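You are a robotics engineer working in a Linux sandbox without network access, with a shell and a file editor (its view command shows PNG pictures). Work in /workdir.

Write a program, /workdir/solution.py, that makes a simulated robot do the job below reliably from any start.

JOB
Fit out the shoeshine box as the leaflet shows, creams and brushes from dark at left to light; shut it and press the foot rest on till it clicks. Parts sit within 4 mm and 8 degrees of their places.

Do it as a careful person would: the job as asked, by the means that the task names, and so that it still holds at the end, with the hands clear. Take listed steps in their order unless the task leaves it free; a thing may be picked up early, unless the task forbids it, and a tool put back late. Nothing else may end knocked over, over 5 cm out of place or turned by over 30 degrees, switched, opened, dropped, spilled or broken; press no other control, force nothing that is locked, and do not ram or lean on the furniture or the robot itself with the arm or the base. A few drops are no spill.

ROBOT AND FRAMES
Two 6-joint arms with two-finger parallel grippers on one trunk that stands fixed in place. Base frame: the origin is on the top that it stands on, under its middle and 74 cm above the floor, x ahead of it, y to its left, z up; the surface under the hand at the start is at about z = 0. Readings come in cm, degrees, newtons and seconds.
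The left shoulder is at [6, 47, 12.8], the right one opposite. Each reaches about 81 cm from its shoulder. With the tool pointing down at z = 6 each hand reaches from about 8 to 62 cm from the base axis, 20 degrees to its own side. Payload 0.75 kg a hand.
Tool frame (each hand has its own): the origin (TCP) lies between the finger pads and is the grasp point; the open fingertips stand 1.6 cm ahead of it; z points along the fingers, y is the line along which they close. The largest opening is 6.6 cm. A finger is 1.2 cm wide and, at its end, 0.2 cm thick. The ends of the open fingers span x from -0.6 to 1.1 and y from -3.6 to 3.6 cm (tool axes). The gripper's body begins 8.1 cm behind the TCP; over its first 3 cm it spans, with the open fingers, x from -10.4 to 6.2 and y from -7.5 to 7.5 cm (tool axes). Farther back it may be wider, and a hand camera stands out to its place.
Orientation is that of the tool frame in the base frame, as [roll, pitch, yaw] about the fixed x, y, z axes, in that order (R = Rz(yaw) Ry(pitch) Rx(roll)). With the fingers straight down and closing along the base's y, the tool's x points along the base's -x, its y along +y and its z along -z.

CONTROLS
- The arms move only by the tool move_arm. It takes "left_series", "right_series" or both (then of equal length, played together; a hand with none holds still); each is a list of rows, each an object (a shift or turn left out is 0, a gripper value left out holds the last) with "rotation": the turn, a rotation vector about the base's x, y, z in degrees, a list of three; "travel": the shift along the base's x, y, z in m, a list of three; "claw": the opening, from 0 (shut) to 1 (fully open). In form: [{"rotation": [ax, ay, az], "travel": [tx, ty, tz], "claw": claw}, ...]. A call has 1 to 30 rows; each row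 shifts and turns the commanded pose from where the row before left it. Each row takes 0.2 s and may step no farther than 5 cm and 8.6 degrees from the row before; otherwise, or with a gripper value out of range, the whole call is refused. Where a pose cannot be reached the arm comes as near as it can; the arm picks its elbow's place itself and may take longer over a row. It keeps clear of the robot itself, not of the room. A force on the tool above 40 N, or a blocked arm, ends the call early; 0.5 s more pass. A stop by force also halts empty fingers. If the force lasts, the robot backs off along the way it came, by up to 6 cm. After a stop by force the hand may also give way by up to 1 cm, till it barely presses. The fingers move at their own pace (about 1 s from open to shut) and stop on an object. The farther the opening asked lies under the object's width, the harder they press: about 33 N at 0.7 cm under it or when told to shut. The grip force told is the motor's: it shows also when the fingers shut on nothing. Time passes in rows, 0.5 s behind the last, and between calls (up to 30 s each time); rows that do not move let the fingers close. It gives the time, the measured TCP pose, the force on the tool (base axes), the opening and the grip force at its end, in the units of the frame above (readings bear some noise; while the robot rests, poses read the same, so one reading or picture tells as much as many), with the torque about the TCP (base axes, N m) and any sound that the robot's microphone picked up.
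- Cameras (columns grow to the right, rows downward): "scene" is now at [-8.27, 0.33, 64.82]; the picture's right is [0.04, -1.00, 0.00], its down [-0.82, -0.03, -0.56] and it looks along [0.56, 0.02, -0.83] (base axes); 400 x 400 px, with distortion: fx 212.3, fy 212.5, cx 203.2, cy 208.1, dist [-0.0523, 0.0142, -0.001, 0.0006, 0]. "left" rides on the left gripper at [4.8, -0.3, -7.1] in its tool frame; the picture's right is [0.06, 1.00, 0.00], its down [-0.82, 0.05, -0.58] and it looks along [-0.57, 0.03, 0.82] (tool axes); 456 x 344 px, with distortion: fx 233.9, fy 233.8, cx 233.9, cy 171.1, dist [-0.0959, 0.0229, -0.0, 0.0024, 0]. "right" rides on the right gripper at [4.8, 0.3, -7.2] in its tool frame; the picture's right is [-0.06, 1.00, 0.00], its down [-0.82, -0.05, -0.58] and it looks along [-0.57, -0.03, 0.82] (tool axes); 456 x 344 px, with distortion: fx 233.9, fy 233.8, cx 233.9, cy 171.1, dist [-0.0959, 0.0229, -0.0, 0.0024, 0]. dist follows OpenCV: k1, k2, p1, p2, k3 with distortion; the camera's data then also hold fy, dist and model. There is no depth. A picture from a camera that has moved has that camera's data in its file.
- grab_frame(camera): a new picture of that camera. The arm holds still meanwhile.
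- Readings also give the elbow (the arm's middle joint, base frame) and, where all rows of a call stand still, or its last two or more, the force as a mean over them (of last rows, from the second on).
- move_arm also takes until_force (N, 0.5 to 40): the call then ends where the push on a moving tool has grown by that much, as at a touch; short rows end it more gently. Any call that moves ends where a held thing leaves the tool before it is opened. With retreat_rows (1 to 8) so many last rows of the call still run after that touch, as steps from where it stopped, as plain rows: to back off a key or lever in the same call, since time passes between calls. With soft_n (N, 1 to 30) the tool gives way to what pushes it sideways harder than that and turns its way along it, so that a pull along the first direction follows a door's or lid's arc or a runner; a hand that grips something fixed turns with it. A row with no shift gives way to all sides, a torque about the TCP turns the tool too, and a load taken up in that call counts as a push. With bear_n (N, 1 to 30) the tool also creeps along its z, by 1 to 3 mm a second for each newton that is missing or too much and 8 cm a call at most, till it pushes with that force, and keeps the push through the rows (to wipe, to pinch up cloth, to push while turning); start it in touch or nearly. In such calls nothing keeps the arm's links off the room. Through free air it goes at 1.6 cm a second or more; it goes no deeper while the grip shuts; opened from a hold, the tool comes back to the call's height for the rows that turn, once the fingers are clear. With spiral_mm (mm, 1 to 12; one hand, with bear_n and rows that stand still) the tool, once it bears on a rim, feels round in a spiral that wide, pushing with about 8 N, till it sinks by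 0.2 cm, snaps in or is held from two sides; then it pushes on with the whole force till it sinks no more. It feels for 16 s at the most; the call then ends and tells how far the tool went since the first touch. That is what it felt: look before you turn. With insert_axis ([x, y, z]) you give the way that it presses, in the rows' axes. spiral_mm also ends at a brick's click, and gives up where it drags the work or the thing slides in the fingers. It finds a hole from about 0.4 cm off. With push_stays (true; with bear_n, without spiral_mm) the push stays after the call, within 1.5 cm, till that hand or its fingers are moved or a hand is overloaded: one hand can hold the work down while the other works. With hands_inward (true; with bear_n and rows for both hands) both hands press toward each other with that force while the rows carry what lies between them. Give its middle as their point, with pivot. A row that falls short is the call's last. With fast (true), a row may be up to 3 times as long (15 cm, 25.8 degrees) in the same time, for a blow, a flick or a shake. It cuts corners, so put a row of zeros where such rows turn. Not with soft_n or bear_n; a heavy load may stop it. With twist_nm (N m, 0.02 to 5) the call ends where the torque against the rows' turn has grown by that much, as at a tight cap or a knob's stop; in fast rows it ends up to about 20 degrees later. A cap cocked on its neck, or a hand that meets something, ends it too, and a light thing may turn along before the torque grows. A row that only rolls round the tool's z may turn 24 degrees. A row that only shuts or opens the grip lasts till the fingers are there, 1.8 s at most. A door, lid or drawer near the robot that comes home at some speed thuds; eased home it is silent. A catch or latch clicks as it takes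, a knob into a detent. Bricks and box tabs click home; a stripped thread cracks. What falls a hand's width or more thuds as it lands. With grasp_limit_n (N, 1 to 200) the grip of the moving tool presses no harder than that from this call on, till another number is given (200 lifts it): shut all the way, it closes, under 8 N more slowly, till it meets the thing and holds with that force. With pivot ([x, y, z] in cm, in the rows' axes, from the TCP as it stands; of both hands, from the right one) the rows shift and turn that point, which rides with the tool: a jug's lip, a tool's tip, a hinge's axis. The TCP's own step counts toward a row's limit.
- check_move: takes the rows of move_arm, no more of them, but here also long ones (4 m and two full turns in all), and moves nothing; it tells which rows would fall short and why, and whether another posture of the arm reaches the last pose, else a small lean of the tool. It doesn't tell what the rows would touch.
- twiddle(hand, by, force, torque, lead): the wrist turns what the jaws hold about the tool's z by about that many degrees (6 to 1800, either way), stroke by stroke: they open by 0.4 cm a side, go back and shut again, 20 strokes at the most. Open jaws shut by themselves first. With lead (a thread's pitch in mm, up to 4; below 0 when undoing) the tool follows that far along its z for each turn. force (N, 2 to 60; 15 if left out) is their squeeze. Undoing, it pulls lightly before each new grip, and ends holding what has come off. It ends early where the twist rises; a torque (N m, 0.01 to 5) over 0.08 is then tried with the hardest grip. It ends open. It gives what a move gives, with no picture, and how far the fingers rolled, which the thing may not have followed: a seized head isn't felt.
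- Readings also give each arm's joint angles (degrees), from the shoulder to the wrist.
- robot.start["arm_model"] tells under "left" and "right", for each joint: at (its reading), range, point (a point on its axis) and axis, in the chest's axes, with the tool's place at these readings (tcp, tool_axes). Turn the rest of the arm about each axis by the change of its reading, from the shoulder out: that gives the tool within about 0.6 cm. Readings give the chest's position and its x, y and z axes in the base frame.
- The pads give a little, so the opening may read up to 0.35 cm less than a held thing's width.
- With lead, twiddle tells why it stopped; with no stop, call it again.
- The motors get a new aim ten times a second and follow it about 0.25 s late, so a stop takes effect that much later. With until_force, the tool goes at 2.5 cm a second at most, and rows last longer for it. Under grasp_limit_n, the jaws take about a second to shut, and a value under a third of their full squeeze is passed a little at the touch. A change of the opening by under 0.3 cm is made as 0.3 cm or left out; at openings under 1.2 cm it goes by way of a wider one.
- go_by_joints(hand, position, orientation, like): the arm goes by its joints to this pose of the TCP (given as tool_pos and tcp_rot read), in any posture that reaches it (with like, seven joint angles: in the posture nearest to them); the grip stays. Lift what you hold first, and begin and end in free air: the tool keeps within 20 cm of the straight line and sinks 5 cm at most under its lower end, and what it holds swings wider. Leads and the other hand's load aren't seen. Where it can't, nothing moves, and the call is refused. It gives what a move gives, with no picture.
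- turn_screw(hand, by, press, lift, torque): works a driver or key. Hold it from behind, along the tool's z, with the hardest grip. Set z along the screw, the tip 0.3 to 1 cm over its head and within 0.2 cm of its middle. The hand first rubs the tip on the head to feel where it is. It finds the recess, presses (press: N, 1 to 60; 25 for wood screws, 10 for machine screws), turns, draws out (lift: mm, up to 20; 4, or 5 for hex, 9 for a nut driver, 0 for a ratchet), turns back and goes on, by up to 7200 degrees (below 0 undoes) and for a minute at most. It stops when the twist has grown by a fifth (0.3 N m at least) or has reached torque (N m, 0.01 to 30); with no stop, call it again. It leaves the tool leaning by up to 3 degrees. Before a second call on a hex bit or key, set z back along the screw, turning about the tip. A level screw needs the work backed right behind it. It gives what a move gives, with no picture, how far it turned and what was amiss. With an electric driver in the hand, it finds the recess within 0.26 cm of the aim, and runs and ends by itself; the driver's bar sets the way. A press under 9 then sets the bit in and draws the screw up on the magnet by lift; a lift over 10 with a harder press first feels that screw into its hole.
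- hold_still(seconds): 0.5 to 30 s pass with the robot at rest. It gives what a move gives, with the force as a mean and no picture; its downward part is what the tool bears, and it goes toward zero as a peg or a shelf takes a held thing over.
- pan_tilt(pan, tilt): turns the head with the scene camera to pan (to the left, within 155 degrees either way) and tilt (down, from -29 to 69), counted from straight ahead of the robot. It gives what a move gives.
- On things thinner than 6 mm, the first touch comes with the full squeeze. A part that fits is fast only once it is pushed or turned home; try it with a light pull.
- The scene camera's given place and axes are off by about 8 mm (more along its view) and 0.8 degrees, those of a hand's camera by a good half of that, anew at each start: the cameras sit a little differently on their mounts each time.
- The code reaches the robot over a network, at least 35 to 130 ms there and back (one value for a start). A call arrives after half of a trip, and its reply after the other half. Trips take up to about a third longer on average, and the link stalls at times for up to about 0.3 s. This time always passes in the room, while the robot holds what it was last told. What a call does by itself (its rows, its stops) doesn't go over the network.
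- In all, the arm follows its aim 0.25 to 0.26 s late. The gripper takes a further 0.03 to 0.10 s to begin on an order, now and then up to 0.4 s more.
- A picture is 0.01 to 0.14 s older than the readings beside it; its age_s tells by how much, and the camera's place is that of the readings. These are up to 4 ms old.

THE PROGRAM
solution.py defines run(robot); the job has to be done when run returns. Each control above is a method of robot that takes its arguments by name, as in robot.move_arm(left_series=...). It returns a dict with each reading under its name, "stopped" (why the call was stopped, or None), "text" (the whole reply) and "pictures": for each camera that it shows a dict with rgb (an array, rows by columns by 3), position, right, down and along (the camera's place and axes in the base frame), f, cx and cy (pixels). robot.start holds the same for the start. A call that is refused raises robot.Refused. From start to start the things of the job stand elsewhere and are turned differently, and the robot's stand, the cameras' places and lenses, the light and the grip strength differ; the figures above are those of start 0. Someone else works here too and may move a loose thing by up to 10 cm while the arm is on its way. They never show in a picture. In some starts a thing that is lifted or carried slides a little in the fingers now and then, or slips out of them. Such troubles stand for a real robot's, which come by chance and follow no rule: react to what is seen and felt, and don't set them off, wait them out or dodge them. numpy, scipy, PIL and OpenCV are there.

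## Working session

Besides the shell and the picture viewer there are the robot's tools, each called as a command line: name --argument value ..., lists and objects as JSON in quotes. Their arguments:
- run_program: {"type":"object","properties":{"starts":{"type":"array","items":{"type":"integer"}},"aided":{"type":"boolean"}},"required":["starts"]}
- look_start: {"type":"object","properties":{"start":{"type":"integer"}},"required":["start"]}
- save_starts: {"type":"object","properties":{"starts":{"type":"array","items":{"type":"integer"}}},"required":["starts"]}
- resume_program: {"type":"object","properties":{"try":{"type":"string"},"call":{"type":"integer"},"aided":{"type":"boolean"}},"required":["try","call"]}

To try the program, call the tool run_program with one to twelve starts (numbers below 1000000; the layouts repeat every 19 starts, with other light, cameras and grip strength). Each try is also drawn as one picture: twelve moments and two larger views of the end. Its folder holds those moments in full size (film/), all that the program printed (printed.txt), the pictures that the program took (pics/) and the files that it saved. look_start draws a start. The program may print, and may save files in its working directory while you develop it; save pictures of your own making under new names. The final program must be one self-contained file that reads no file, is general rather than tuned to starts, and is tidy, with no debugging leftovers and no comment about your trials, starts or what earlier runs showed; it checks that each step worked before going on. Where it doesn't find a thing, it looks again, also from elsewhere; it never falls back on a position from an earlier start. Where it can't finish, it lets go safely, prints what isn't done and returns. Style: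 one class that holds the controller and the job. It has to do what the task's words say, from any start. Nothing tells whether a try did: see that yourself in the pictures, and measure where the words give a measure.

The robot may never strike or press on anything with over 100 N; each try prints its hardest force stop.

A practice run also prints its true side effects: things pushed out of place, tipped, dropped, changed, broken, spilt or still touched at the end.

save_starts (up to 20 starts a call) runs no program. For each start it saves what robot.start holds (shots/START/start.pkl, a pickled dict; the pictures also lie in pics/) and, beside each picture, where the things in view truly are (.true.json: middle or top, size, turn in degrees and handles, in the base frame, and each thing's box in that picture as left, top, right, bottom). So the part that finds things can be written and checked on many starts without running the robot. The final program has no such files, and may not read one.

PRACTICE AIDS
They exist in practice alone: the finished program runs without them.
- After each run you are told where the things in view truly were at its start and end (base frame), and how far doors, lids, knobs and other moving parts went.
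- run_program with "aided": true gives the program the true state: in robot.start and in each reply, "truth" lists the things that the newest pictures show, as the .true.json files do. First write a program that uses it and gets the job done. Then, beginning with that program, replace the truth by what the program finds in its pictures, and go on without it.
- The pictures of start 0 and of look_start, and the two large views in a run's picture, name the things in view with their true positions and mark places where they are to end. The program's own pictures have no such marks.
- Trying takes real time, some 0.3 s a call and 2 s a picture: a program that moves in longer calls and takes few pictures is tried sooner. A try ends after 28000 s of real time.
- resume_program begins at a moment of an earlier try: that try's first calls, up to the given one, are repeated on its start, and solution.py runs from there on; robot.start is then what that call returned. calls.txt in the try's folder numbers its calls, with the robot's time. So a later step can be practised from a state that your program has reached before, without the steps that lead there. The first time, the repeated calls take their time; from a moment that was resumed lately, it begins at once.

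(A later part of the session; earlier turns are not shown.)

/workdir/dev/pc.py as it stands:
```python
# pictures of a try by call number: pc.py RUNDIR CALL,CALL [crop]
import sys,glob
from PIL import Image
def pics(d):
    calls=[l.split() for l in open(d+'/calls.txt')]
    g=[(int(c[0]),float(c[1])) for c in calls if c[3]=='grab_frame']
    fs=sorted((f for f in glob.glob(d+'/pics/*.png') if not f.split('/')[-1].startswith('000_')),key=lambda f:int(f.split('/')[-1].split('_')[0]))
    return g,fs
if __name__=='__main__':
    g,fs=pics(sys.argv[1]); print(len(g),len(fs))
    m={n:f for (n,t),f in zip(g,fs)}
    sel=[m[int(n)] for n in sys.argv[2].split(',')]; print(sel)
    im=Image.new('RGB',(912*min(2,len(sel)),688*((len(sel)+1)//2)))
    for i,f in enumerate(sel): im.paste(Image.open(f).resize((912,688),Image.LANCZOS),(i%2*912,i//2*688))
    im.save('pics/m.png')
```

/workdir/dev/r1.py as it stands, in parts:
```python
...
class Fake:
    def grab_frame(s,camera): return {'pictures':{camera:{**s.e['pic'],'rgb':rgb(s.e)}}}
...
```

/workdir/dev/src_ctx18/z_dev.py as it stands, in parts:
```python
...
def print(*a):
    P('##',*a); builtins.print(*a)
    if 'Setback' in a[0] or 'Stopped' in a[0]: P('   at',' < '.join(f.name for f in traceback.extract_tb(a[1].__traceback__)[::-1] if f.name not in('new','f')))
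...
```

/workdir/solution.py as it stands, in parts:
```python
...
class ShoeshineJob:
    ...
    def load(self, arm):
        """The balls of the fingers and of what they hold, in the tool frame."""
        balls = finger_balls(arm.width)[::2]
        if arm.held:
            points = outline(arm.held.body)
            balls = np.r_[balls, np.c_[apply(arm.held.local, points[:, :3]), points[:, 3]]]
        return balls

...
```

run_program --starts '[157,158,159,160,161,162,163,164,165,166,167,168]'

```text
start 157: the program ran to its end; ended at 1253 s after 700 calls; force stops 0; side effects: none; picture: runs/059_start157/film.png
truly, at the start (base frame, cm): long divider middle [63.0, -1.0, 2.9], turned 90.0 degrees; short divider middle [39.0, 21.0, 2.9], turned 90.0 degrees; short divider middle [39.0, 26.0, 2.9], turned 90.0 degrees; short divider middle [39.0, 31.0, 2.9], turned 90.0 degrees; black shoe cream middle [49.0, 30.5, 3.5], turned 90.0 degrees; brown shoe cream middle [49.0, 38.5, 3.5], turned 90.0 degrees; white shoe cream middle [49.0, 22.5, 3.5], turned 90.0 degrees; black shine brush middle [63.2, 37.5, 2.6], turned 90.0 degrees; cream shine brush middle [56.0, 37.5, 2.6], turned 90.0 degrees; round dauber middle [56.5, 21.0, 5.5], turned 90.0 degrees; round dauber middle [56.5, 27.0, 5.5], turned 90.0 degrees; shoe horn middle [39.0, 39.0, 6.2], turned 90.0 degrees; shoeshine lid middle [50.5, -29.8, 3.7], turned 180.0 degrees; foot rest middle [63.3, 23.1, 2.3], turned 90.0 degrees; shoeshine box leaflet middle [20.6, 4.3, 13.3], turned 86.0 degrees; shoeshine box middle [47.0, -0.2, 4.6], turned 90.0 degrees
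truly, at the end (base frame, cm): round dauber middle [50.2, 14.4, 6.3], turned -1.0 degrees; round dauber middle [43.8, 14.4, 6.3], turned 98.0 degrees; shoe horn middle [47.0, -15.3, 7.0], turned 90.0 degrees; shoeshine lid middle [47.0, -0.5, 10.4], turned 90.0 degrees; foot rest middle [47.0, -0.3, 13.5], turned 89.0 degrees; yellow t-shirt middle [32.6, -56.4, 3.2], its own corners (two of the hem, then the upper outer ends) [[41.4, -55.6, 0.2], [34.1, -56.9, 0.1], [28.1, -46.6, 0.1], [38.5, -64.0, 0.1]], the middle of its top edge [23.9, -54.1, 0.2], 22% lying open
Done. The worst offsets seen: 1.6 mm aside (black brush), 0.9 mm high (short divider), 1.5 degrees (black brush)

start 158: the program ran to its end; ended at 1239 s after 690 calls; force stops 0; side effects: none; picture: runs/059_start158/film.png
truly, at the start (base frame, cm): long divider middle [63.0, -1.0, 2.9], turned 90.0 degrees; short divider middle [39.0, 21.0, 2.9], turned 90.0 degrees; short divider middle [39.0, 26.0, 2.9], turned 90.0 degrees; short divider middle [39.0, 31.0, 2.9], turned 90.0 degrees; black shoe cream middle [49.0, 30.5, 3.5], turned 90.0 degrees; brown shoe cream middle [49.0, 38.5, 3.5], turned 90.0 degrees; white shoe cream middle [49.0, 22.5, 3.5], turned 90.0 degrees; black shine brush middle [63.2, 37.5, 2.6], turned 90.0 degrees; cream shine brush middle [56.0, 37.5, 2.6], turned 90.0 degrees; round dauber middle [56.5, 21.0, 5.5], turned 90.0 degrees; round dauber middle [56.5, 27.0, 5.5], turned 90.0 degrees; shoe horn middle [39.0, 39.0, 6.2], turned 90.0 degrees; shoeshine lid middle [50.5, -29.8, 3.7], turned 180.0 degrees; foot rest middle [63.3, 23.1, 2.3], turned 90.0 degrees; shoeshine box leaflet middle [19.2, 3.2, 13.3], turned 94.0 degrees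; shoeshine box middle [47.0, -0.2, 4.6], turned 90.0 degrees
truly, at the end (base frame, cm): round dauber middle [50.2, 14.5, 6.3], turned 57.0 degrees; round dauber middle [43.8, 14.5, 6.3], turned 43.0 degrees; shoe horn middle [47.0, -15.1, 7.0], turned 90.0 degrees; shoeshine lid middle [46.9, -0.5, 10.4], turned 90.0 degrees; foot rest middle [46.9, -0.3, 13.5], turned 90.0 degrees; yellow t-shirt middle [32.6, -56.4, 3.2], its own corners (two of the hem, then the upper outer ends) [[41.4, -55.6, 0.2], [34.1, -56.9, 0.1], [28.1, -46.6, 0.1], [38.5, -64.0, 0.1]], the middle of its top edge [23.9, -54.1, 0.2], 22% lying open
Setback: not where it was: black brush
Done. The worst offsets seen: 1.6 mm aside (black brush), 0.8 mm high (foot rest), 2.6 degrees (foot rest)

start 159: the program ran to its end; ended at 1317 s after 738 calls; force stops 0; side effects: none; picture: runs/059_start159/film.png
truly, at the start (base frame, cm): long divider middle [63.0, -1.0, 2.9], turned 90.0 degrees; short divider middle [39.0, 21.0, 2.9], turned 90.0 degrees; short divider middle [39.0, 26.0, 2.9], turned 90.0 degrees; short divider middle [39.0, 31.0, 2.9], turned 90.0 degrees; black shoe cream middle [49.0, 30.5, 3.5], turned 90.0 degrees; brown shoe cream middle [49.0, 38.5, 3.5], turned 90.0 degrees; white shoe cream middle [49.0, 22.5, 3.5], turned 90.0 degrees; black shine brush middle [63.2, 37.5, 2.6], turned 90.0 degrees; cream shine brush middle [56.0, 37.5, 2.6], turned 90.0 degrees; round dauber middle [56.5, 21.0, 5.5], turned 90.0 degrees; round dauber middle [56.5, 27.0, 5.5], turned 90.0 degrees; shoe horn middle [39.0, 39.0, 6.2], turned 90.0 degrees; shoeshine lid middle [50.5, -29.8, 3.7], turned 180.0 degrees; foot rest middle [63.3, 23.1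, 2.3], turned 90.0 degrees; shoeshine box leaflet middle [20.3, 9.5, 13.3], turned 87.0 degrees; shoeshine box middle [47.0, -0.2, 4.6], turned 90.0 degrees
truly, at the end (base frame, cm): round dauber middle [50.2, 14.4, 6.3], turned 37.0 degrees; round dauber middle [43.9, 14.4, 6.3], turned 36.0 degrees; shoe horn middle [47.1, -15.3, 7.0], turned 90.0 degrees; shoeshine lid middle [47.0, -0.6, 10.4], turned 90.0 degrees; foot rest middle [47.0, -0.4, 13.5], turned 90.0 degrees; yellow t-shirt middle [32.6, -56.4, 3.2], its own corners (two of the hem, then the upper outer ends) [[41.4, -55.6, 0.2], [34.1, -56.9, 0.1], [28.1, -46.6, 0.1], [38.5, -64.0, 0.1]], the middle of its top edge [23.9, -54.1, 0.2], 22% lying open
Done. The worst offsets seen: 2.0 mm aside (white cream), 0.8 mm high (long divider), 1.6 degrees (cream brush)

start 160: the program ran to its end; ended at 1293 s after 721 calls; force stops 0; side effects: none; picture: runs/059_start160/film.png
truly, at the start (base frame, cm): long divider middle [63.0, -1.0, 2.9], turned 90.0 degrees; short divider middle [39.0, 21.0, 2.9], turned 90.0 degrees; short divider middle [39.0, 26.0, 2.9], turned 90.0 degrees; short divider middle [39.0, 31.0, 2.9], turned 90.0 degrees; black shoe cream middle [49.0, 30.5, 3.5], turned 90.0 degrees; brown shoe cream middle [49.0, 38.5, 3.5], turned 90.0 degrees; white shoe cream middle [49.0, 22.5, 3.5], turned 90.0 degrees; black shine brush middle [63.2, 37.5, 2.6], turned 90.0 degrees; cream shine brush middle [56.0, 37.5, 2.6], turned 90.0 degrees; round dauber middle [56.5, 21.0, 5.5], turned 90.0 degrees; round dauber middle [56.5, 27.0, 5.5], turned 90.0 degrees; shoe horn middle [39.0, 39.0, 6.2], turned 90.0 degrees; shoeshine lid middle [50.5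, -29.8, 3.7], turned 180.0 degrees; foot rest middle [63.3, 23.1, 2.3], turned 90.0 degrees; shoeshine box leaflet middle [20.9, 13.5, 13.3], turned 92.0 degrees; shoeshine box middle [47.0, -0.2, 4.6], turned 90.0 degrees
truly, at the end (base frame, cm): round dauber middle [50.3, 14.4, 6.3], turned 92.0 degrees; round dauber middle [43.8, 14.5, 6.3], turned 101.0 degrees; shoe horn middle [46.9, -15.2, 7.0], turned 90.0 degrees; shoeshine lid middle [47.0, -0.4, 10.4], turned 90.0 degrees; foot rest middle [47.0, -0.3, 13.5], turned 90.0 degrees; yellow t-shirt middle [32.6, -56.4, 3.2], its own corners (two of the hem, then the upper outer ends) [[41.4, -55.6, 0.2], [34.1, -56.9, 0.1], [28.1, -46.6, 0.1], [38.5, -64.0, 0.1]], the middle of its top edge [23.9, -54.1, 0.2], 22% lying open
Done. The worst offsets seen: 1.6 mm aside (cream brush), 1.0 mm high (long divider), 1.4 degrees (dauber)

start 161: the program ran to its end; ended at 1248 s after 686 calls; force stops 0; side effects: none; picture: runs/059_start161/film.png
truly, at the start (base frame, cm): long divider middle [63.0, -1.0, 2.9], turned 90.0 degrees; short divider middle [39.0, 21.0, 2.9], turned 90.0 degrees; short divider middle [39.0, 26.0, 2.9], turned 90.0 degrees; short divider middle [39.0, 31.0, 2.9], turned 90.0 degrees; black shoe cream middle [49.0, 30.5, 3.5], turned 90.0 degrees; brown shoe cream middle [49.0, 38.5, 3.5], turned 90.0 degrees; white shoe cream middle [49.0, 22.5, 3.5], turned 90.0 degrees; black shine brush middle [63.2, 37.5, 2.6], turned 90.0 degrees; cream shine brush middle [56.0, 37.5, 2.6], turned 90.0 degrees; round dauber middle [56.5, 21.0, 5.5], turned 90.0 degrees; round dauber middle [56.5, 27.0, 5.5], turned 90.0 degrees; shoe horn middle [39.0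, 39.0, 6.2], turned 90.0 degrees; shoeshine lid middle [50.5, -29.8, 3.7], turned 180.0 degrees; foot rest middle [63.3, 23.1, 2.3], turned 90.0 degrees; shoeshine box leaflet middle [16.7, 3.8, 13.3], turned 87.0 degrees; shoeshine box middle [47.0, -0.2, 4.6], turned 90.0 degrees
truly, at the end (base frame, cm): round dauber middle [43.7, 14.4, 6.3], turned 75.0 degrees; round dauber middle [50.2, 14.4, 6.3], turned 4.0 degrees; shoe horn middle [47.0, -15.5, 7.0], turned 91.0 degrees; shoeshine lid middle [46.9, -0.5, 10.4], turned 90.0 degrees; foot rest middle [46.9, -0.3, 13.5], turned 90.0 degrees; yellow t-shirt middle [32.6, -56.4, 3.2], its own corners (two of the hem, then the upper outer ends) [[41.4, -55.6, 0.2], [34.1, -56.9, 0.1], [28.1, -46.6, 0.1], [38.5, -64.0, 0.1]], the middle of its top edge [23.9, -54.1, 0.2], 22% lying open
Done. The worst offsets seen: 2.0 mm aside (shoe horn), 1.2 mm high (shoe horn), 1.5 degrees (shoe horn)

start 162: the program ran to its end; ended at 1235 s after 693 calls; force stops 0; side effects: none; picture: runs/059_start162/film.png
truly, at the start (base frame, cm): long divider middle [63.0, -1.0, 2.9], turned 90.0 degrees; short divider middle [39.0, 21.0, 2.9], turned 90.0 degrees; short divider middle [39.0, 26.0, 2.9], turned 90.0 degrees; short divider middle [39.0, 31.0, 2.9], turned 90.0 degrees; black shoe cream middle [49.0, 30.5, 3.5], turned 90.0 degrees; brown shoe cream middle [49.0, 38.5, 3.5], turned 90.0 degrees; white shoe cream middle [49.0, 22.5, 3.5], turned 90.0 degrees; black shine brush middle [63.2, 37.5, 2.6], turned 90.0 degrees; cream shine brush middle [56.0, 37.5, 2.6], turned 90.0 degrees; round dauber middle [56.5, 21.0, 5.5], turned 90.0 degrees; round dauber middle [56.5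, 27.0, 5.5], turned 90.0 degrees; shoe horn middle [39.0, 39.0, 6.2], turned 90.0 degrees; shoeshine lid middle [50.5, -29.8, 3.7], turned 180.0 degrees; foot rest middle [63.3, 23.1, 2.3], turned 90.0 degrees; shoeshine box leaflet middle [18.6, 2.8, 13.3], turned 88.0 degrees; shoeshine box middle [47.0, -0.2, 4.6], turned 90.0 degrees
truly, at the end (base frame, cm): round dauber middle [50.2, 14.4, 6.3], turned -6.0 degrees; round dauber middle [43.8, 14.4, 6.3], turned 46.0 degrees; shoe horn middle [47.0, -15.3, 7.0], turned 90.0 degrees; shoeshine lid middle [47.1, -0.6, 10.4], turned 90.0 degrees; foot rest middle [47.1, -0.5, 13.5], turned 90.0 degrees; yellow t-shirt middle [32.6, -56.4, 3.2], its own corners (two of the hem, then the upper outer ends) [[41.4, -55.6, 0.2], [34.1, -56.9, 0.1], [28.1, -46.6, 0.1], [38.5, -64.0, 0.1]], the middle of its top edge [23.9, -54.1, 0.2], 22% lying open
Done. The worst offsets seen: 2.5 mm aside (black brush), 1.1 mm high (long divider), 0.8 degrees (dauber)

start 163: the program ran to its end; ended at 1236 s after 698 calls; force stops 0; side effects: none; picture: runs/059_start163/film.png
truly, at the start (base frame, cm): long divider middle [63.0, -1.0, 2.9], turned 90.0 degrees; short divider middle [39.0, 21.0, 2.9], turned 90.0 degrees; short divider middle [39.0, 26.0, 2.9], turned 90.0 degrees; short divider middle [39.0, 31.0, 2.9], turned 90.0 degrees; black shoe cream middle [49.0, 30.5, 3.5], turned 90.0 degrees; brown shoe cream middle [49.0, 38.5, 3.5], turned 90.0 degrees; white shoe cream middle [49.0, 22.5, 3.5], turned 90.0 degrees; black shine brush middle [63.2, 37.5, 2.6], turned 90.0 degrees; cream shine brush middle [56.0, 37.5, 2.6], turned 90.0 degrees; round dauber middle [56.5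, 21.0, 5.5], turned 90.0 degrees; round dauber middle [56.5, 27.0, 5.5], turned 90.0 degrees; shoe horn middle [39.0, 39.0, 6.2], turned 90.0 degrees; shoeshine lid middle [50.5, -29.8, 3.7], turned 180.0 degrees; foot rest middle [63.3, 23.2, 2.3], turned 90.0 degrees; shoeshine box leaflet middle [21.3, 5.2, 13.3], turned 87.0 degrees; shoeshine box middle [47.0, -0.2, 4.6], turned 90.0 degrees
truly, at the end (base frame, cm): round dauber middle [43.8, 14.4, 6.3], turned 58.0 degrees; round dauber middle [50.2, 14.4, 6.3], turned 30.0 degrees; shoe horn middle [47.1, -15.3, 7.0], turned 90.0 degrees; shoeshine lid middle [46.9, -0.6, 10.4], turned 90.0 degrees; foot rest middle [46.9, -0.4, 13.5], turned 90.0 degrees; yellow t-shirt middle [32.6, -56.4, 3.2], its own corners (two of the hem, then the upper outer ends) [[41.5, -55.6, 0.2], [34.1, -56.9, 0.1], [28.2, -46.6, 0.1], [38.5, -64.0, 0.1]], the middle of its top edge [23.9, -54.1, 0.2], 22% lying open
Done. The worst offsets seen: 2.5 mm aside (brown cream), 1.0 mm high (long divider), 1.3 degrees (cream brush)

start 164: the program ran to its end; ended at 1399 s after 736 calls; force stops 0; side effects: none; picture: runs/059_start164/film.png
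truly, at the start (base frame, cm): long divider middle [63.0, -1.0, 2.9], turned 90.0 degrees; short divider middle [39.0, 21.0, 2.9], turned 90.0 degrees; short divider middle [39.0, 26.0, 2.9], turned 90.0 degrees; short divider middle [39.0, 31.0, 2.9], turned 90.0 degrees; black shoe cream middle [49.0, 30.5, 3.5], turned 90.0 degrees; brown shoe cream middle [49.0, 38.5, 3.5], turned 90.0 degrees; white shoe cream middle [49.0, 22.5, 3.5], turned 90.0 degrees; black shine brush middle [63.2, 37.5, 2.6], turned 90.0 degrees; cream shine brush middle [56.0, 37.5, 2.6], turned 90.0 degrees; round dauber middle [56.5, 21.0, 5.5], turned 90.0 degrees; round dauber middle [56.5, 27.0, 5.5], turned 90.0 degrees; shoe horn middle [39.0, 39.0, 6.2], turned 90.0 degrees; shoeshine lid middle [50.5, -29.8, 3.7], turned 180.0 degrees; foot rest middle [63.3, 23.1, 2.3], turned 90.0 degrees; shoeshine box middle [47.0, -0.2, 4.6], turned 90.0 degrees; shoeshine box leaflet middle [19.5, 10.4, 13.3], turned 93.0 degrees
truly, at the end (base frame, cm): round dauber middle [50.2, 14.4, 6.3], turned 82.0 degrees; round dauber middle [43.9, 14.4, 6.3], turned 113.0 degrees; shoe horn middle [47.1, -15.3, 7.0], turned 91.0 degrees; shoeshine lid middle [47.1, -0.6, 10.4], turned 90.0 degrees; foot rest middle [47.1, -0.5, 13.5], turned 90.0 degrees; yellow t-shirt middle [32.6, -56.4, 3.2], its own corners (two of the hem, then the upper outer ends) [[41.4, -55.6, 0.2], [34.1, -56.9, 0.1], [28.1, -46.6, 0.1], [38.5, -64.0, 0.1]], the middle of its top edge [23.9, -54.1, 0.2], 22% lying open
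Setback: the short divider has slid in the fingers
Setback: the lid has slipped out of the fingers
Done. The worst offsets seen: 1.2 mm aside (white cream), 0.8 mm high (short divider), 1.3 degrees (dauber)

start 165: the program ran to its end; ended at 1335 s after 735 calls; force stops 0; side effects: none; picture: runs/059_start165/film.png
truly, at the start (base frame, cm): long divider middle [63.0, -1.0, 2.9], turned 90.0 degrees; short divider middle [39.0, 21.0, 2.9], turned 90.0 degrees; short divider middle [39.0, 26.0, 2.9], turned 90.0 degrees; short divider middle [39.0, 31.0, 2.9], turned 90.0 degrees; black shoe cream middle [49.0, 30.5, 3.5], turned 90.0 degrees; brown shoe cream middle [49.0, 38.5, 3.5], turned 90.0 degrees; white shoe cream middle [49.0, 22.5, 3.5], turned 90.0 degrees; black shine brush middle [63.2, 37.5, 2.6], turned 90.0 degrees; cream shine brush middle [56.0, 37.5, 2.6], turned 90.0 degrees; round dauber middle [56.5, 21.0, 5.5], turned 90.0 degrees; round dauber middle [56.5, 27.0, 5.5], turned 90.0 degrees; shoe horn middle [39.0, 39.0, 6.2], turned 90.0 degrees; shoeshine lid middle [50.5, -29.8, 3.7], turned 180.0 degrees; foot rest middle [63.3, 23.1, 2.3], turned 90.0 degrees; shoeshine box middle [47.0, -0.2, 4.6], turned 90.0 degrees; shoeshine box leaflet middle [18.8, 13.2, 13.3], turned 86.0 degrees
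truly, at the end (base frame, cm): round dauber middle [43.8, 14.3, 6.3], turned 13.0 degrees; round dauber middle [50.2, 14.4, 6.3], turned 129.0 degrees; shoe horn middle [47.0, -15.3, 7.0], turned 90.0 degrees; shoeshine lid middle [47.1, -0.6, 10.4], turned 90.0 degrees; foot rest middle [47.1, -0.4, 13.5], turned 90.0 degrees; yellow t-shirt middle [32.6, -56.4, 3.2], its own corners (two of the hem, then the upper outer ends) [[41.4, -55.6, 0.2], [34.1, -56.9, 0.1], [28.1, -46.6, 0.1], [38.5, -64.0, 0.1]], the middle of its top edge [23.9, -54.1, 0.2], 22% lying open
Done. The worst offsets seen: 2.1 mm aside (black brush), 0.9 mm high (long divider), 1.6 degrees (black brush)

start 166: the program ran to its end; ended at 1269 s after 702 calls; force stops 0; side effects: none; picture: runs/059_start166/film.png
truly, at the start (base frame, cm): long divider middle [63.0, -1.0, 2.9], turned 90.0 degrees; short divider middle [39.0, 21.0, 2.9], turned 90.0 degrees; short divider middle [39.0, 26.0, 2.9], turned 90.0 degrees; short divider middle [39.0, 31.0, 2.9], turned 90.0 degrees; black shoe cream middle [49.0, 30.5, 3.5], turned 90.0 degrees; brown shoe cream middle [49.0, 38.5, 3.5], turned 90.0 degrees; white shoe cream middle [49.0, 22.5, 3.5], turned 90.0 degrees; black shine brush middle [63.2, 37.5, 2.6], turned 90.0 degrees; cream shine brush middle [56.0, 37.5, 2.6], turned 90.0 degrees; round dauber middle [56.5, 21.0, 5.5], turned 90.0 degrees; round dauber middle [56.5, 27.0, 5.5], turned 90.0 degrees; shoe horn middle [39.0, 39.0, 6.2], turned 90.0 degrees; shoeshine lid middle [50.5, -29.8, 3.7], turned 180.0 degrees; foot rest middle [63.3, 23.2, 2.3], turned 90.0 degrees; shoeshine box leaflet middle [20.3, 1.9, 13.3], turned 86.0 degrees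; shoeshine box middle [47.0, -0.2, 4.6], turned 90.0 degrees
truly, at the end (base frame, cm): round dauber middle [43.7, 14.4, 6.3], turned -31.0 degrees; round dauber middle [50.1, 14.5, 6.3], turned 69.0 degrees; shoe horn middle [46.9, -15.1, 7.0], turned 90.0 degrees; shoeshine lid middle [47.0, -0.5, 10.4], turned 90.0 degrees; foot rest middle [47.0, -0.4, 13.5], turned 90.0 degrees; yellow t-shirt middle [32.6, -56.4, 3.2], its own corners (two of the hem, then the upper outer ends) [[41.5, -55.6, 0.2], [34.1, -56.9, 0.1], [28.2, -46.6, 0.1], [38.5, -64.0, 0.1]], the middle of its top edge [23.9, -54.1, 0.2], 22% lying open
Done. The worst offsets seen: 3.0 mm aside (cream brush), 0.9 mm high (long divider), 1.5 degrees (black brush)

start 167: the program ran to its end; ended at 1201 s after 697 calls; force stops 0; side effects: none; picture: runs/059_start167/film.png
truly, at the start (base frame, cm): long divider middle [63.0, -1.0, 2.9], turned 90.0 degrees; short divider middle [39.0, 21.0, 2.9], turned 90.0 degrees; short divider middle [39.0, 26.0, 2.9], turned 90.0 degrees; short divider middle [39.0, 31.0, 2.9], turned 90.0 degrees; black shoe cream middle [49.0, 30.5, 3.5], turned 90.0 degrees; brown shoe cream middle [49.0, 38.5, 3.5], turned 90.0 degrees; white shoe cream middle [49.0, 22.5, 3.5], turned 90.0 degrees; black shine brush middle [63.2, 37.5, 2.6], turned 90.0 degrees; cream shine brush middle [56.0, 37.5, 2.6], turned 90.0 degrees; round dauber middle [56.5, 21.0, 5.5], turned 90.0 degrees; round dauber middle [56.5, 27.0, 5.5], turned 90.0 degrees; shoe horn middle [39.0, 39.0, 6.2], turned 90.0 degrees; shoeshine lid middle [50.5, -29.8, 3.7], turned 180.0 degrees; foot rest middle [63.3, 23.2, 2.3], turned 90.0 degrees; shoeshine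 box leaflet middle [21.6, -6.9, 13.3], turned 93.0 degrees; shoeshine box middle [47.0, -0.2, 4.6], turned 90.0 degrees
truly, at the end (base frame, cm): round dauber middle [43.8, 14.4, 6.3], turned 28.0 degrees; round dauber middle [50.2, 14.4, 6.3], turned 51.0 degrees; shoe horn middle [47.1, -15.2, 7.0], turned 90.0 degrees; shoeshine lid middle [47.0, -0.5, 10.4], turned 90.0 degrees; foot rest middle [47.0, -0.4, 13.5], turned 90.0 degrees; yellow t-shirt middle [32.6, -56.4, 3.2], its own corners (two of the hem, then the upper outer ends) [[41.5, -55.6, 0.2], [34.1, -56.9, 0.1], [28.2, -46.6, 0.1], [38.5, -64.0, 0.1]], the middle of its top edge [23.9, -54.1, 0.2], 22% lying open
Setback: not where it was: black brush
Done. The worst offsets seen: 1.5 mm aside (black brush), 1.4 mm high (long divider), 1.0 degrees (short divider)

start 168: the program ran to its end; ended at 1253 s after 725 calls; force stops 0; side effects: none; picture: runs/059_start168/film.png
truly, at the start (base frame, cm): long divider middle [63.0, -1.0, 2.9], turned 90.0 degrees; short divider middle [39.0, 21.0, 2.9], turned 90.0 degrees; short divider middle [39.0, 26.0, 2.9], turned 90.0 degrees; short divider middle [39.0, 31.0, 2.9], turned 90.0 degrees; black shoe cream middle [49.0, 30.5, 3.5], turned 90.0 degrees; brown shoe cream middle [49.0, 38.5, 3.5], turned 90.0 degrees; white shoe cream middle [49.0, 22.5, 3.5], turned 90.0 degrees; black shine brush middle [63.2, 37.5, 2.6], turned 90.0 degrees; cream shine brush middle [56.0, 37.5, 2.6], turned 90.0 degrees; round dauber middle [56.5, 21.0, 5.5], turned 90.0 degrees; round dauber middle [56.5, 27.0, 5.5], turned 90.0 degrees; shoe horn middle [39.0, 39.0, 6.2], turned 90.0 degrees; shoeshine lid middle [50.5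, -29.8, 3.7], turned 180.0 degrees; foot rest middle [63.3, 23.1, 2.3], turned 90.0 degrees; shoeshine box leaflet middle [20.3, 1.3, 13.3], turned 86.0 degrees; shoeshine box middle [47.0, -0.2, 4.6], turned 90.0 degrees
truly, at the end (base frame, cm): round dauber middle [50.3, 14.4, 6.3], turned -34.0 degrees; round dauber middle [43.8, 14.4, 6.3], turned 18.0 degrees; shoe horn middle [47.0, -15.3, 7.0], turned 90.0 degrees; shoeshine lid middle [47.0, -0.6, 10.4], turned 90.0 degrees; foot rest middle [47.0, -0.4, 13.5], turned 90.0 degrees; yellow t-shirt middle [32.6, -56.4, 3.2], its own corners (two of the hem, then the upper outer ends) [[41.4, -55.6, 0.2], [34.1, -56.9, 0.1], [28.1, -46.6, 0.1], [38.5, -64.0, 0.1]], the middle of its top edge [23.9, -54.1, 0.2], 22% lying open
Setback: the fingers missed the short divider
Done. The worst offsets seen: 1.4 mm aside (cream brush), 1.0 mm high (dauber), 0.6 degrees (short divider)
```

```bash
cd /workdir; cat dev/lidcall.py; cat dev/stub.py; for s in 157 158 159 160 161 162 163 164 165 166 167 168; do echo -n "$s snap: "; grep -c -i "snap\|click" runs/059_start$s/calls.txt; done; head -5 runs/059_start157/calls.txt
```

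```text
# lidcall.py RUNDIRS: the call of the head picture taken just before the lid is first gripped
import sys,json
sys.path.insert(0,'/workdir/dev')
from pc import pics
for d in sys.argv[1:]:
    g,fs=pics(d); cams=[f.split('_')[-1][:-4] for f in fs]; js=[json.load(open(f[:-4]+'.json')) for f in fs]
    out=[]
    for i in range(len(fs)-2):
        if g[i][0]>350 and cams[i:i+3]==['scene','right','right'] and js[i+2]['position'][1]<-18:
            out.append((g[i][0],js[i+2]['position']))
    print(d,len(g)==len(fs),out[:2])
def run(robot):
    robot.grab_frame(camera="scene")
157 snap: 0
158 snap: 0
159 snap: 0
160 snap: 0
161 snap: 0
162 snap: 0
163 snap: 0
164 snap: 0
165 snap: 0
166 snap: 0
167 snap: 0
168 snap: 0
1 2.0 s move_arm
2 5.0 s move_arm
3 7.2 s move_arm
4 11.0 s move_arm
5 11.8 s go_by_joints
```

View /workdir/runs/059_start164/film.png

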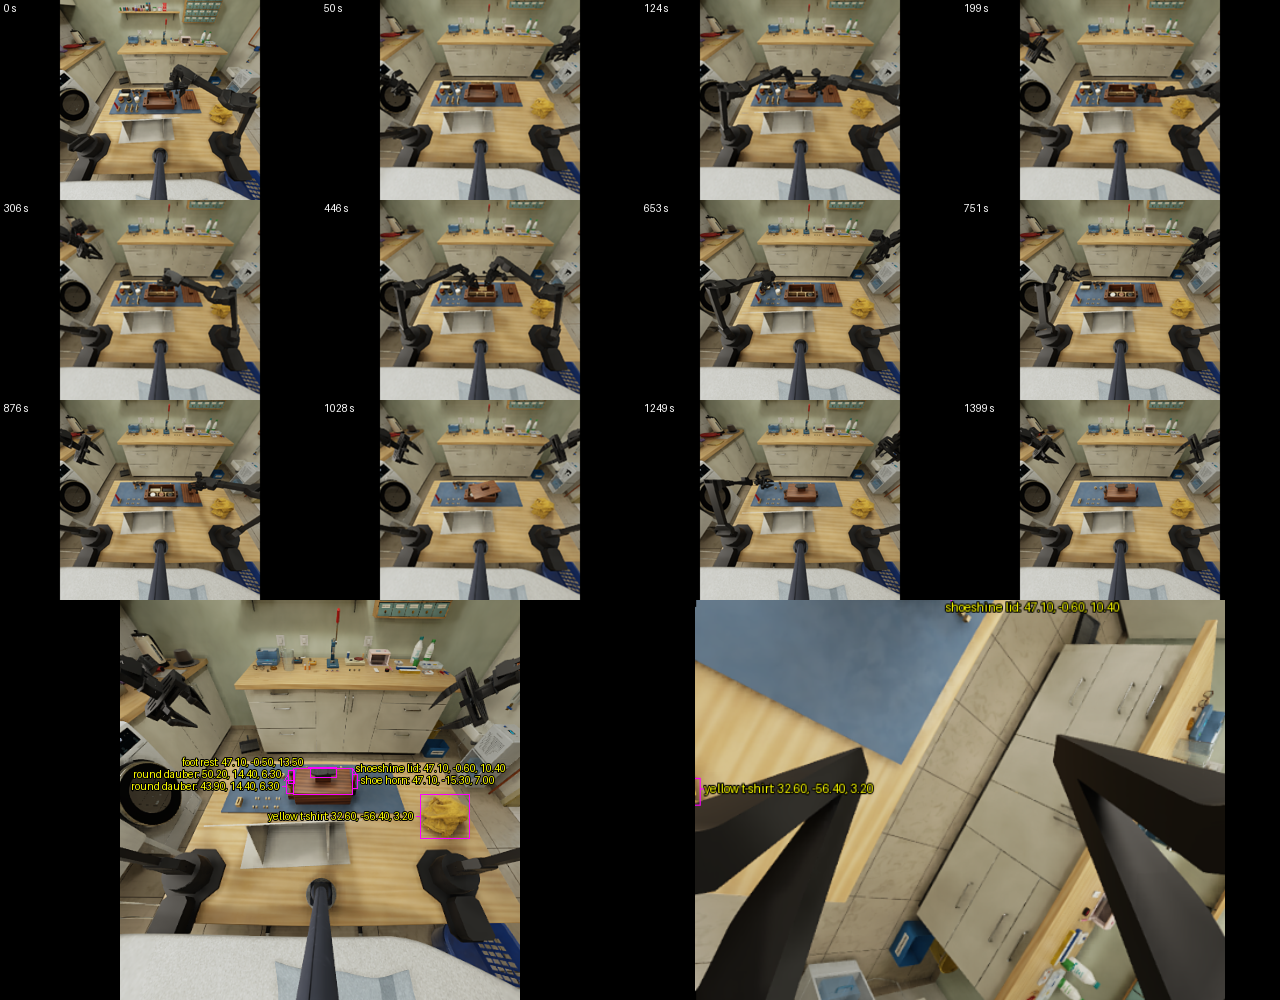

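```bash
cd /workdir && python3 dev/lidcall.py runs/059_start1* && cp dev/stub.py solution.py
```

```text
runs/059_start157 True [(468, [41.37, -29.79, 11.05]), (482, [35.36, -32.03, 29.32])]
runs/059_start158 True [(458, [40.97, -29.22, 11.25]), (472, [28.16, -30.73, 23.45])]
runs/059_start159 True [(500, [41.04, -29.45, 11.08]), (513, [41.85, -47.15, 24.44])]
runs/059_start160 True [(493, [41.05, -30.16, 11.15]), (507, [29.27, -31.78, 24.6])]
runs/059_start161 True [(455, [39.8, -29.83, 5.86]), (468, [50.46, -41.62, 24.41])]
runs/059_start162 True [(465, [40.11, -28.9, 5.77]), (479, [35.56, -31.36, 25.25])]
runs/059_start163 True [(461, [41.05, -28.58, 11.35]), (475, [55.76, -44.6, 22.82])]
runs/059_start164 True [(478, [41.05, -29.48, 11.14]), (492, [27.67, -19.1, 23.28])]
runs/059_start165 True [(501, [40.93, -29.17, 11.36]), (515, [29.23, -29.37, 24.95])]
runs/059_start166 True [(461, [41.21, -29.74, 11.15]), (475, [49.31, -47.03, 25.6])]
runs/059_start167 True [(472, [41.02, -29.69, 11.23]), (485, [22.66, -20.43, 23.96])]
runs/059_start168 True [(501, [39.55, -29.08, 5.8]), (514, [25.62, -22.48, 23.53])]
```

resume_program --try "runs/059_start166" --call 461

```text
start 166: the program ran to its end; ended at 839 s after 1 calls; force stops 0; side effects: none; picture: runs/060_start166/film.png
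truly, at the start (base frame, cm): long divider middle [63.0, -1.0, 2.9], turned 90.0 degrees; short divider middle [39.0, 21.0, 2.9], turned 90.0 degrees; short divider middle [39.0, 26.0, 2.9], turned 90.0 degrees; short divider middle [39.0, 31.0, 2.9], turned 90.0 degrees; black shoe cream middle [49.0, 30.5, 3.5], turned 90.0 degrees; brown shoe cream middle [49.0, 38.5, 3.5], turned 90.0 degrees; white shoe cream middle [49.0, 22.5, 3.5], turned 90.0 degrees; black shine brush middle [63.2, 37.5, 2.6], turned 90.0 degrees; cream shine brush middle [56.0, 37.5, 2.6], turned 90.0 degrees; round dauber middle [56.5, 21.0, 5.5], turned 90.0 degrees; round dauber middle [56.5, 27.0, 5.5], turned 90.0 degrees; shoe horn middle [39.0, 39.0, 6.2], turned 90.0 degrees; shoeshine lid middle [50.5, -29.8, 3.7], turned 180.0 degrees; foot rest middle [63.3, 23.2, 2.3], turned 90.0 degrees; shoeshine box leaflet middle [20.3, 1.9, 13.3], turned 86.0 degrees; shoeshine box middle [47.0, -0.2, 4.6], turned 90.0 degrees
truly, at the end (base frame, cm): long divider middle [47.0, -0.5, 3.7], turned 90.0 degrees; black shoe cream middle [43.2, -8.6, 4.3], turned -55.0 degrees; brown shoe cream middle [43.2, -0.5, 4.3], turned 73.0 degrees; white shoe cream middle [43.1, 7.4, 4.3], turned 152.0 degrees; black shine brush middle [50.8, -6.5, 3.4], turned 89.0 degrees; cream shine brush middle [51.2, 5.6, 3.4], turned 91.0 degrees; round dauber middle [56.5, 21.0, 5.5], turned 90.0 degrees; round dauber middle [56.5, 27.0, 5.5], turned 90.0 degrees; shoe horn middle [39.0, 39.0, 6.2], turned 90.0 degrees; shoeshine lid middle [50.5, -29.8, 3.7], turned -180.0 degrees; foot rest middle [63.3, 23.1, 2.3], turned 90.0 degrees; yellow t-shirt middle [32.6, -56.4, 3.2], its own corners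 (two of the hem, then the upper outer ends) [[41.5, -55.6, 0.2], [34.1, -56.9, 0.1], [28.2, -46.6, 0.1], [38.5, -64.0, 0.1]], the middle of its top edge [23.9, -54.1, 0.2], 22% lying open; shoeshine box middle [47.0, -0.2, 4.6], turned 90.0 degrees; blue work board middle [50.5, 4.0, 1.6], turned 90.0 degrees; shoeshine box leaflet middle [20.3, 1.9, 13.3], turned 86.0 degrees
```

```bash
cd /workdir; python3 - <<'E'
import sys,json
sys.path.insert(0,'/workdir/dev')
from pc import pics
g,fs=pics('runs/059_start164')
print([(a,f.split('_')[-1][:-4][0]) for a,f in zip(g,fs) if 500<a[0]<600][:70])
E
```

```text
[((503, 946.8), 's'), ((504, 947.1), 'r'), ((506, 948.9), 'r'), ((510, 953.4), 'r'), ((516, 970.2), 's'), ((518, 976.4), 'l'), ((520, 986.6), 'l'), ((524, 999.8), 'r'), ((526, 1012.4), 'r'), ((529, 1032.0), 'l'), ((531, 1048.5), 'l'), ((534, 1069.6), 'r'), ((538, 1092.4), 's'), ((539, 1092.7), 'l'), ((541, 1094.4), 'l'), ((545, 1099.2), 'l'), ((548, 1106.0), 'r'), ((549, 1106.5), 'l'), ((551, 1107.8), 'r'), ((552, 1108.2), 'l'), ((556, 1114.0), 'r'), ((557, 1114.5), 'l'), ((559, 1118.5), 'r'), ((560, 1118.8), 'l'), ((564, 1122.7), 'r'), ((565, 1122.9), 'l'), ((568, 1131.4), 's'), ((569, 1131.7), 'l'), ((571, 1133.5), 'l'), ((575, 1138.2), 'l'), ((578, 1146.5), 'r'), ((579, 1146.8), 'l'), ((582, 1149.0), 'r'), ((583, 1149.3), 'l'), ((587, 1155.0), 'r'), ((588, 1155.3), 'l'), ((590, 1159.3), 'r'), ((591, 1159.6), 'l'), ((595, 1163.6), 'r'), ((596, 1163.8), 'l')]
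```

```bash
cd /workdir && python3 - <<'E'
import sys,json
sys.path.insert(0,'/workdir/dev')
from pc import pics
for s,c in zip(range(157,169),(468,458,500,493,455,465,461,478,501,461,472,501)):
    g,fs=pics('runs/059_start%d'%s)
    print(s,[(a[0],f.split('_')[-1][:-4][0],[round(v) for v in json.load(open(f[:-4]+'.json'))['position']]) for a,f in zip(g,fs) if a[0]<c][-2:])
E
cat > dev/stub2.py <<'E'
def run(robot):
    seen = {}
    for name in ("scene", "left", "right"):
        for t in robot.grab_frame(camera=name).get("truth") or []:
            if "divider" in t["name"]:
                seen[t["name"], tuple(t["centre"])] = (t.get("yaw"), t.get("tilt"))
    print(seen)
E
cp dev/stub2.py solution.py
```

```text
157 [(460, 'r', [38, -24, 26]), (464, 'l', [40, 13, 26])]
158 [(450, 'r', [38, -22, 27]), (454, 'l', [32, 18, 26])]
159 [(492, 'r', [33, -20, 26]), (496, 'l', [44, 24, 26])]
160 [(485, 'r', [33, -20, 26]), (489, 'l', [41, 18, 21])]
161 [(447, 'r', [38, -24, 26]), (451, 'l', [45, 22, 23])]
162 [(457, 'r', [56, -23, 25]), (461, 'l', [45, 25, 25])]
163 [(453, 'r', [43, -24, 26]), (457, 'l', [45, 25, 27])]
164 [(470, 'r', [38, -24, 27]), (474, 'l', [52, 16, 25])]
165 [(493, 'r', [37, -23, 27]), (497, 'l', [44, 24, 25])]
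166 [(453, 'r', [38, -23, 26]), (457, 'l', [51, 25, 26])]
167 [(464, 'r', [38, -24, 27]), (468, 'l', [38, 22, 26])]
168 [(493, 'r', [34, -20, 27]), (497, 'l', [30, 13, 26])]
```

resume_program --try "runs/059_start168" --call 493 --aided true

```text
start 168: the program ran to its end; ended at 859 s after 3 calls; force stops 0; side effects: none; picture: runs/061_start168/film.png
truly, at the start (base frame, cm): long divider middle [63.0, -1.0, 2.9], turned 90.0 degrees; short divider middle [39.0, 21.0, 2.9], turned 90.0 degrees; short divider middle [39.0, 26.0, 2.9], turned 90.0 degrees; short divider middle [39.0, 31.0, 2.9], turned 90.0 degrees; black shoe cream middle [49.0, 30.5, 3.5], turned 90.0 degrees; brown shoe cream middle [49.0, 38.5, 3.5], turned 90.0 degrees; white shoe cream middle [49.0, 22.5, 3.5], turned 90.0 degrees; black shine brush middle [63.2, 37.5, 2.6], turned 90.0 degrees; cream shine brush middle [56.0, 37.5, 2.6], turned 90.0 degrees; round dauber middle [56.5, 21.0, 5.5], turned 90.0 degrees; round dauber middle [56.5, 27.0, 5.5], turned 90.0 degrees; shoe horn middle [39.0, 39.0, 6.2], turned 90.0 degrees; shoeshine lid middle [50.5, -29.8, 3.7], turned 180.0 degrees; foot rest middle [63.3, 23.1, 2.3], turned 90.0 degrees; shoeshine box leaflet middle [20.3, 1.3, 13.3], turned 86.0 degrees; shoeshine box middle [47.0, -0.2, 4.6], turned 90.0 degrees
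truly, at the end (base frame, cm): long divider middle [46.9, -0.5, 3.7], turned 90.0 degrees; short divider middle [43.1, 3.5, 3.7], turned 90.0 degrees; short divider middle [43.1, -4.5, 3.7], turned 90.0 degrees; short divider middle [50.8, -0.5, 3.7], turned 90.0 degrees; black shoe cream middle [43.2, -8.5, 4.3], turned 124.0 degrees; brown shoe cream middle [43.1, -0.5, 4.3], turned 64.0 degrees; white shoe cream middle [43.1, 7.6, 4.3], turned -145.0 degrees; black shine brush middle [50.9, -6.6, 3.4], turned 90.0 degrees; cream shine brush middle [50.9, 5.7, 3.4], turned 90.0 degrees; round dauber middle [56.5, 21.0, 5.5], turned 90.0 degrees; round dauber middle [56.5, 27.0, 5.5], turned 90.0 degrees; shoe horn middle [39.0, 39.0, 6.2], turned 90.0 degrees; shoeshine lid middle [50.5, -29.8, 3.7], turned 180.0 degrees; foot rest middle [63.3, 23.1, 2.3], turned 90.0 degrees; shoeshine box middle [47.0, -0.2, 4.6], turned 90.0 degrees; shoeshine box leaflet middle [20.3, 1.3, 13.3], turned 86.0 degrees
{('long divider', (46.9, -0.5, 3.7)): (90.0, 0), ('short divider', (43.1, 3.5, 3.7)): (90.0, 0), ('short divider', (43.1, -4.5, 3.7)): (90.0, 0), ('short divider', (50.8, -0.5, 3.7)): (90.0, 0)}
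```

```bash
cd /workdir && cp dev/stub.py solution.py
```

```text
(no output)
```

resume_program --try "runs/059_start167" --call 464

```text
start 167: the program ran to its end; ended at 808 s after 1 calls; force stops 0; side effects: none; picture: runs/062_start167/film.png
truly, at the start (base frame, cm): long divider middle [63.0, -1.0, 2.9], turned 90.0 degrees; short divider middle [39.0, 21.0, 2.9], turned 90.0 degrees; short divider middle [39.0, 26.0, 2.9], turned 90.0 degrees; short divider middle [39.0, 31.0, 2.9], turned 90.0 degrees; black shoe cream middle [49.0, 30.5, 3.5], turned 90.0 degrees; brown shoe cream middle [49.0, 38.5, 3.5], turned 90.0 degrees; white shoe cream middle [49.0, 22.5, 3.5], turned 90.0 degrees; black shine brush middle [63.2, 37.5, 2.6], turned 90.0 degrees; cream shine brush middle [56.0, 37.5, 2.6], turned 90.0 degrees; round dauber middle [56.5, 21.0, 5.5], turned 90.0 degrees; round dauber middle [56.5, 27.0, 5.5], turned 90.0 degrees; shoe horn middle [39.0, 39.0, 6.2], turned 90.0 degrees; shoeshine lid middle [50.5, -29.8, 3.7], turned 180.0 degrees; foot rest middle [63.3, 23.2, 2.3], turned 90.0 degrees; shoeshine box leaflet middle [21.6, -6.9, 13.3], turned 93.0 degrees; shoeshine box middle [47.0, -0.2, 4.6], turned 90.0 degrees
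truly, at the end (base frame, cm): long divider middle [47.0, -0.5, 3.7], turned 90.0 degrees; short divider middle [43.0, 3.5, 3.7], turned 90.0 degrees; short divider middle [43.1, -4.5, 3.7], turned 90.0 degrees; short divider middle [50.9, -0.4, 3.7], turned 90.0 degrees; black shoe cream middle [43.2, -8.5, 4.3], turned -144.0 degrees; brown shoe cream middle [43.1, -0.4, 4.3], turned -157.0 degrees; white shoe cream middle [43.2, 7.4, 4.3], turned -143.0 degrees; black shine brush middle [50.8, -6.6, 3.4], turned 90.0 degrees; cream shine brush middle [50.9, 5.6, 3.4], turned 90.0 degrees; round dauber middle [56.5, 21.0, 5.5], turned 90.0 degrees; round dauber middle [56.5, 27.0, 5.5], turned 90.0 degrees; shoe horn middle [39.0, 39.0, 6.2], turned 90.0 degrees; shoeshine lid middle [50.5, -29.8, 3.7], turned -180.0 degrees; foot rest middle [63.3, 23.1, 2.3], turned 90.0 degrees; shoeshine box leaflet middle [21.6, -6.9, 13.3], turned 93.0 degrees; shoeshine box middle [47.0, -0.2, 4.6], turned 90.0 degrees
```

resume_program --try "runs/059_start165" --call 493

```text
start 165: the program ran to its end; ended at 881 s after 1 calls; force stops 0; side effects: none; picture: runs/063_start165/film.png
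truly, at the start (base frame, cm): long divider middle [63.0, -1.0, 2.9], turned 90.0 degrees; short divider middle [39.0, 21.0, 2.9], turned 90.0 degrees; short divider middle [39.0, 26.0, 2.9], turned 90.0 degrees; short divider middle [39.0, 31.0, 2.9], turned 90.0 degrees; black shoe cream middle [49.0, 30.5, 3.5], turned 90.0 degrees; brown shoe cream middle [49.0, 38.5, 3.5], turned 90.0 degrees; white shoe cream middle [49.0, 22.5, 3.5], turned 90.0 degrees; black shine brush middle [63.2, 37.5, 2.6], turned 90.0 degrees; cream shine brush middle [56.0, 37.5, 2.6], turned 90.0 degrees; round dauber middle [56.5, 21.0, 5.5], turned 90.0 degrees; round dauber middle [56.5, 27.0, 5.5], turned 90.0 degrees; shoe horn middle [39.0, 39.0, 6.2], turned 90.0 degrees; shoeshine lid middle [50.5, -29.8, 3.7], turned 180.0 degrees; foot rest middle [63.3, 23.1, 2.3], turned 90.0 degrees; shoeshine box middle [47.0, -0.2, 4.6], turned 90.0 degrees; shoeshine box leaflet middle [18.8, 13.2, 13.3], turned 86.0 degrees
truly, at the end (base frame, cm): long divider middle [47.1, -0.6, 3.7], turned 90.0 degrees; short divider middle [43.1, 3.5, 3.7], turned 90.0 degrees; short divider middle [43.2, -4.5, 3.7], turned 90.0 degrees; short divider middle [50.9, -0.6, 3.7], turned 90.0 degrees; black shoe cream middle [43.1, -8.4, 4.3], turned -93.0 degrees; brown shoe cream middle [43.2, -0.5, 4.3], turned -144.0 degrees; white shoe cream middle [43.2, 7.5, 4.3], turned 153.0 degrees; black shine brush middle [51.0, -6.5, 3.4], turned 89.0 degrees; cream shine brush middle [51.1, 5.6, 3.4], turned 89.0 degrees; round dauber middle [56.5, 21.0, 5.5], turned 90.0 degrees; round dauber middle [56.5, 27.0, 5.5], turned 90.0 degrees; shoe horn middle [39.0, 39.0, 6.2], turned 90.0 degrees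; shoeshine lid middle [50.5, -29.8, 3.7], turned 180.0 degrees; foot rest middle [63.3, 23.1, 2.3], turned 90.0 degrees; shoeshine box middle [47.0, -0.2, 4.6], turned 90.0 degrees; blue work board middle [50.5, 4.0, 1.6], turned 90.0 degrees
```

resume_program --try "runs/059_start163" --call 453

```text
start 163: the program ran to its end; ended at 798 s after 1 calls; force stops 0; side effects: none; picture: runs/064_start163/film.png
truly, at the start (base frame, cm): long divider middle [63.0, -1.0, 2.9], turned 90.0 degrees; short divider middle [39.0, 21.0, 2.9], turned 90.0 degrees; short divider middle [39.0, 26.0, 2.9], turned 90.0 degrees; short divider middle [39.0, 31.0, 2.9], turned 90.0 degrees; black shoe cream middle [49.0, 30.5, 3.5], turned 90.0 degrees; brown shoe cream middle [49.0, 38.5, 3.5], turned 90.0 degrees; white shoe cream middle [49.0, 22.5, 3.5], turned 90.0 degrees; black shine brush middle [63.2, 37.5, 2.6], turned 90.0 degrees; cream shine brush middle [56.0, 37.5, 2.6], turned 90.0 degrees; round dauber middle [56.5, 21.0, 5.5], turned 90.0 degrees; round dauber middle [56.5, 27.0, 5.5], turned 90.0 degrees; shoe horn middle [39.0, 39.0, 6.2], turned 90.0 degrees; shoeshine lid middle [50.5, -29.8, 3.7], turned 180.0 degrees; foot rest middle [63.3, 23.2, 2.3], turned 90.0 degrees; shoeshine box leaflet middle [21.3, 5.2, 13.3], turned 87.0 degrees; shoeshine box middle [47.0, -0.2, 4.6], turned 90.0 degrees
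truly, at the end (base frame, cm): long divider middle [46.9, -0.5, 3.7], turned 90.0 degrees; short divider middle [43.1, 3.5, 3.7], turned 90.0 degrees; short divider middle [43.0, -4.5, 3.7], turned 90.0 degrees; short divider middle [50.9, -0.5, 3.7], turned 90.0 degrees; black shoe cream middle [43.1, -8.5, 4.3], turned -176.0 degrees; brown shoe cream middle [43.3, -0.4, 4.3], turned 75.0 degrees; white shoe cream middle [43.1, 7.4, 4.3], turned -151.0 degrees; black shine brush middle [50.8, -6.5, 3.4], turned 89.0 degrees; cream shine brush middle [50.9, 5.7, 3.4], turned 91.0 degrees; round dauber middle [56.5, 21.0, 5.5], turned 90.0 degrees; round dauber middle [56.5, 27.0, 5.5], turned 90.0 degrees; shoe horn middle [39.0, 39.0, 6.2], turned 90.0 degrees; shoeshine lid middle [50.5, -29.8, 3.7], turned -180.0 degrees; foot rest middle [63.3, 23.1, 2.3], turned 90.0 degrees; shoeshine box middle [47.0, -0.2, 4.6], turned 90.0 degrees; blue work board middle [50.5, 4.0, 1.6], turned 90.0 degrees
```

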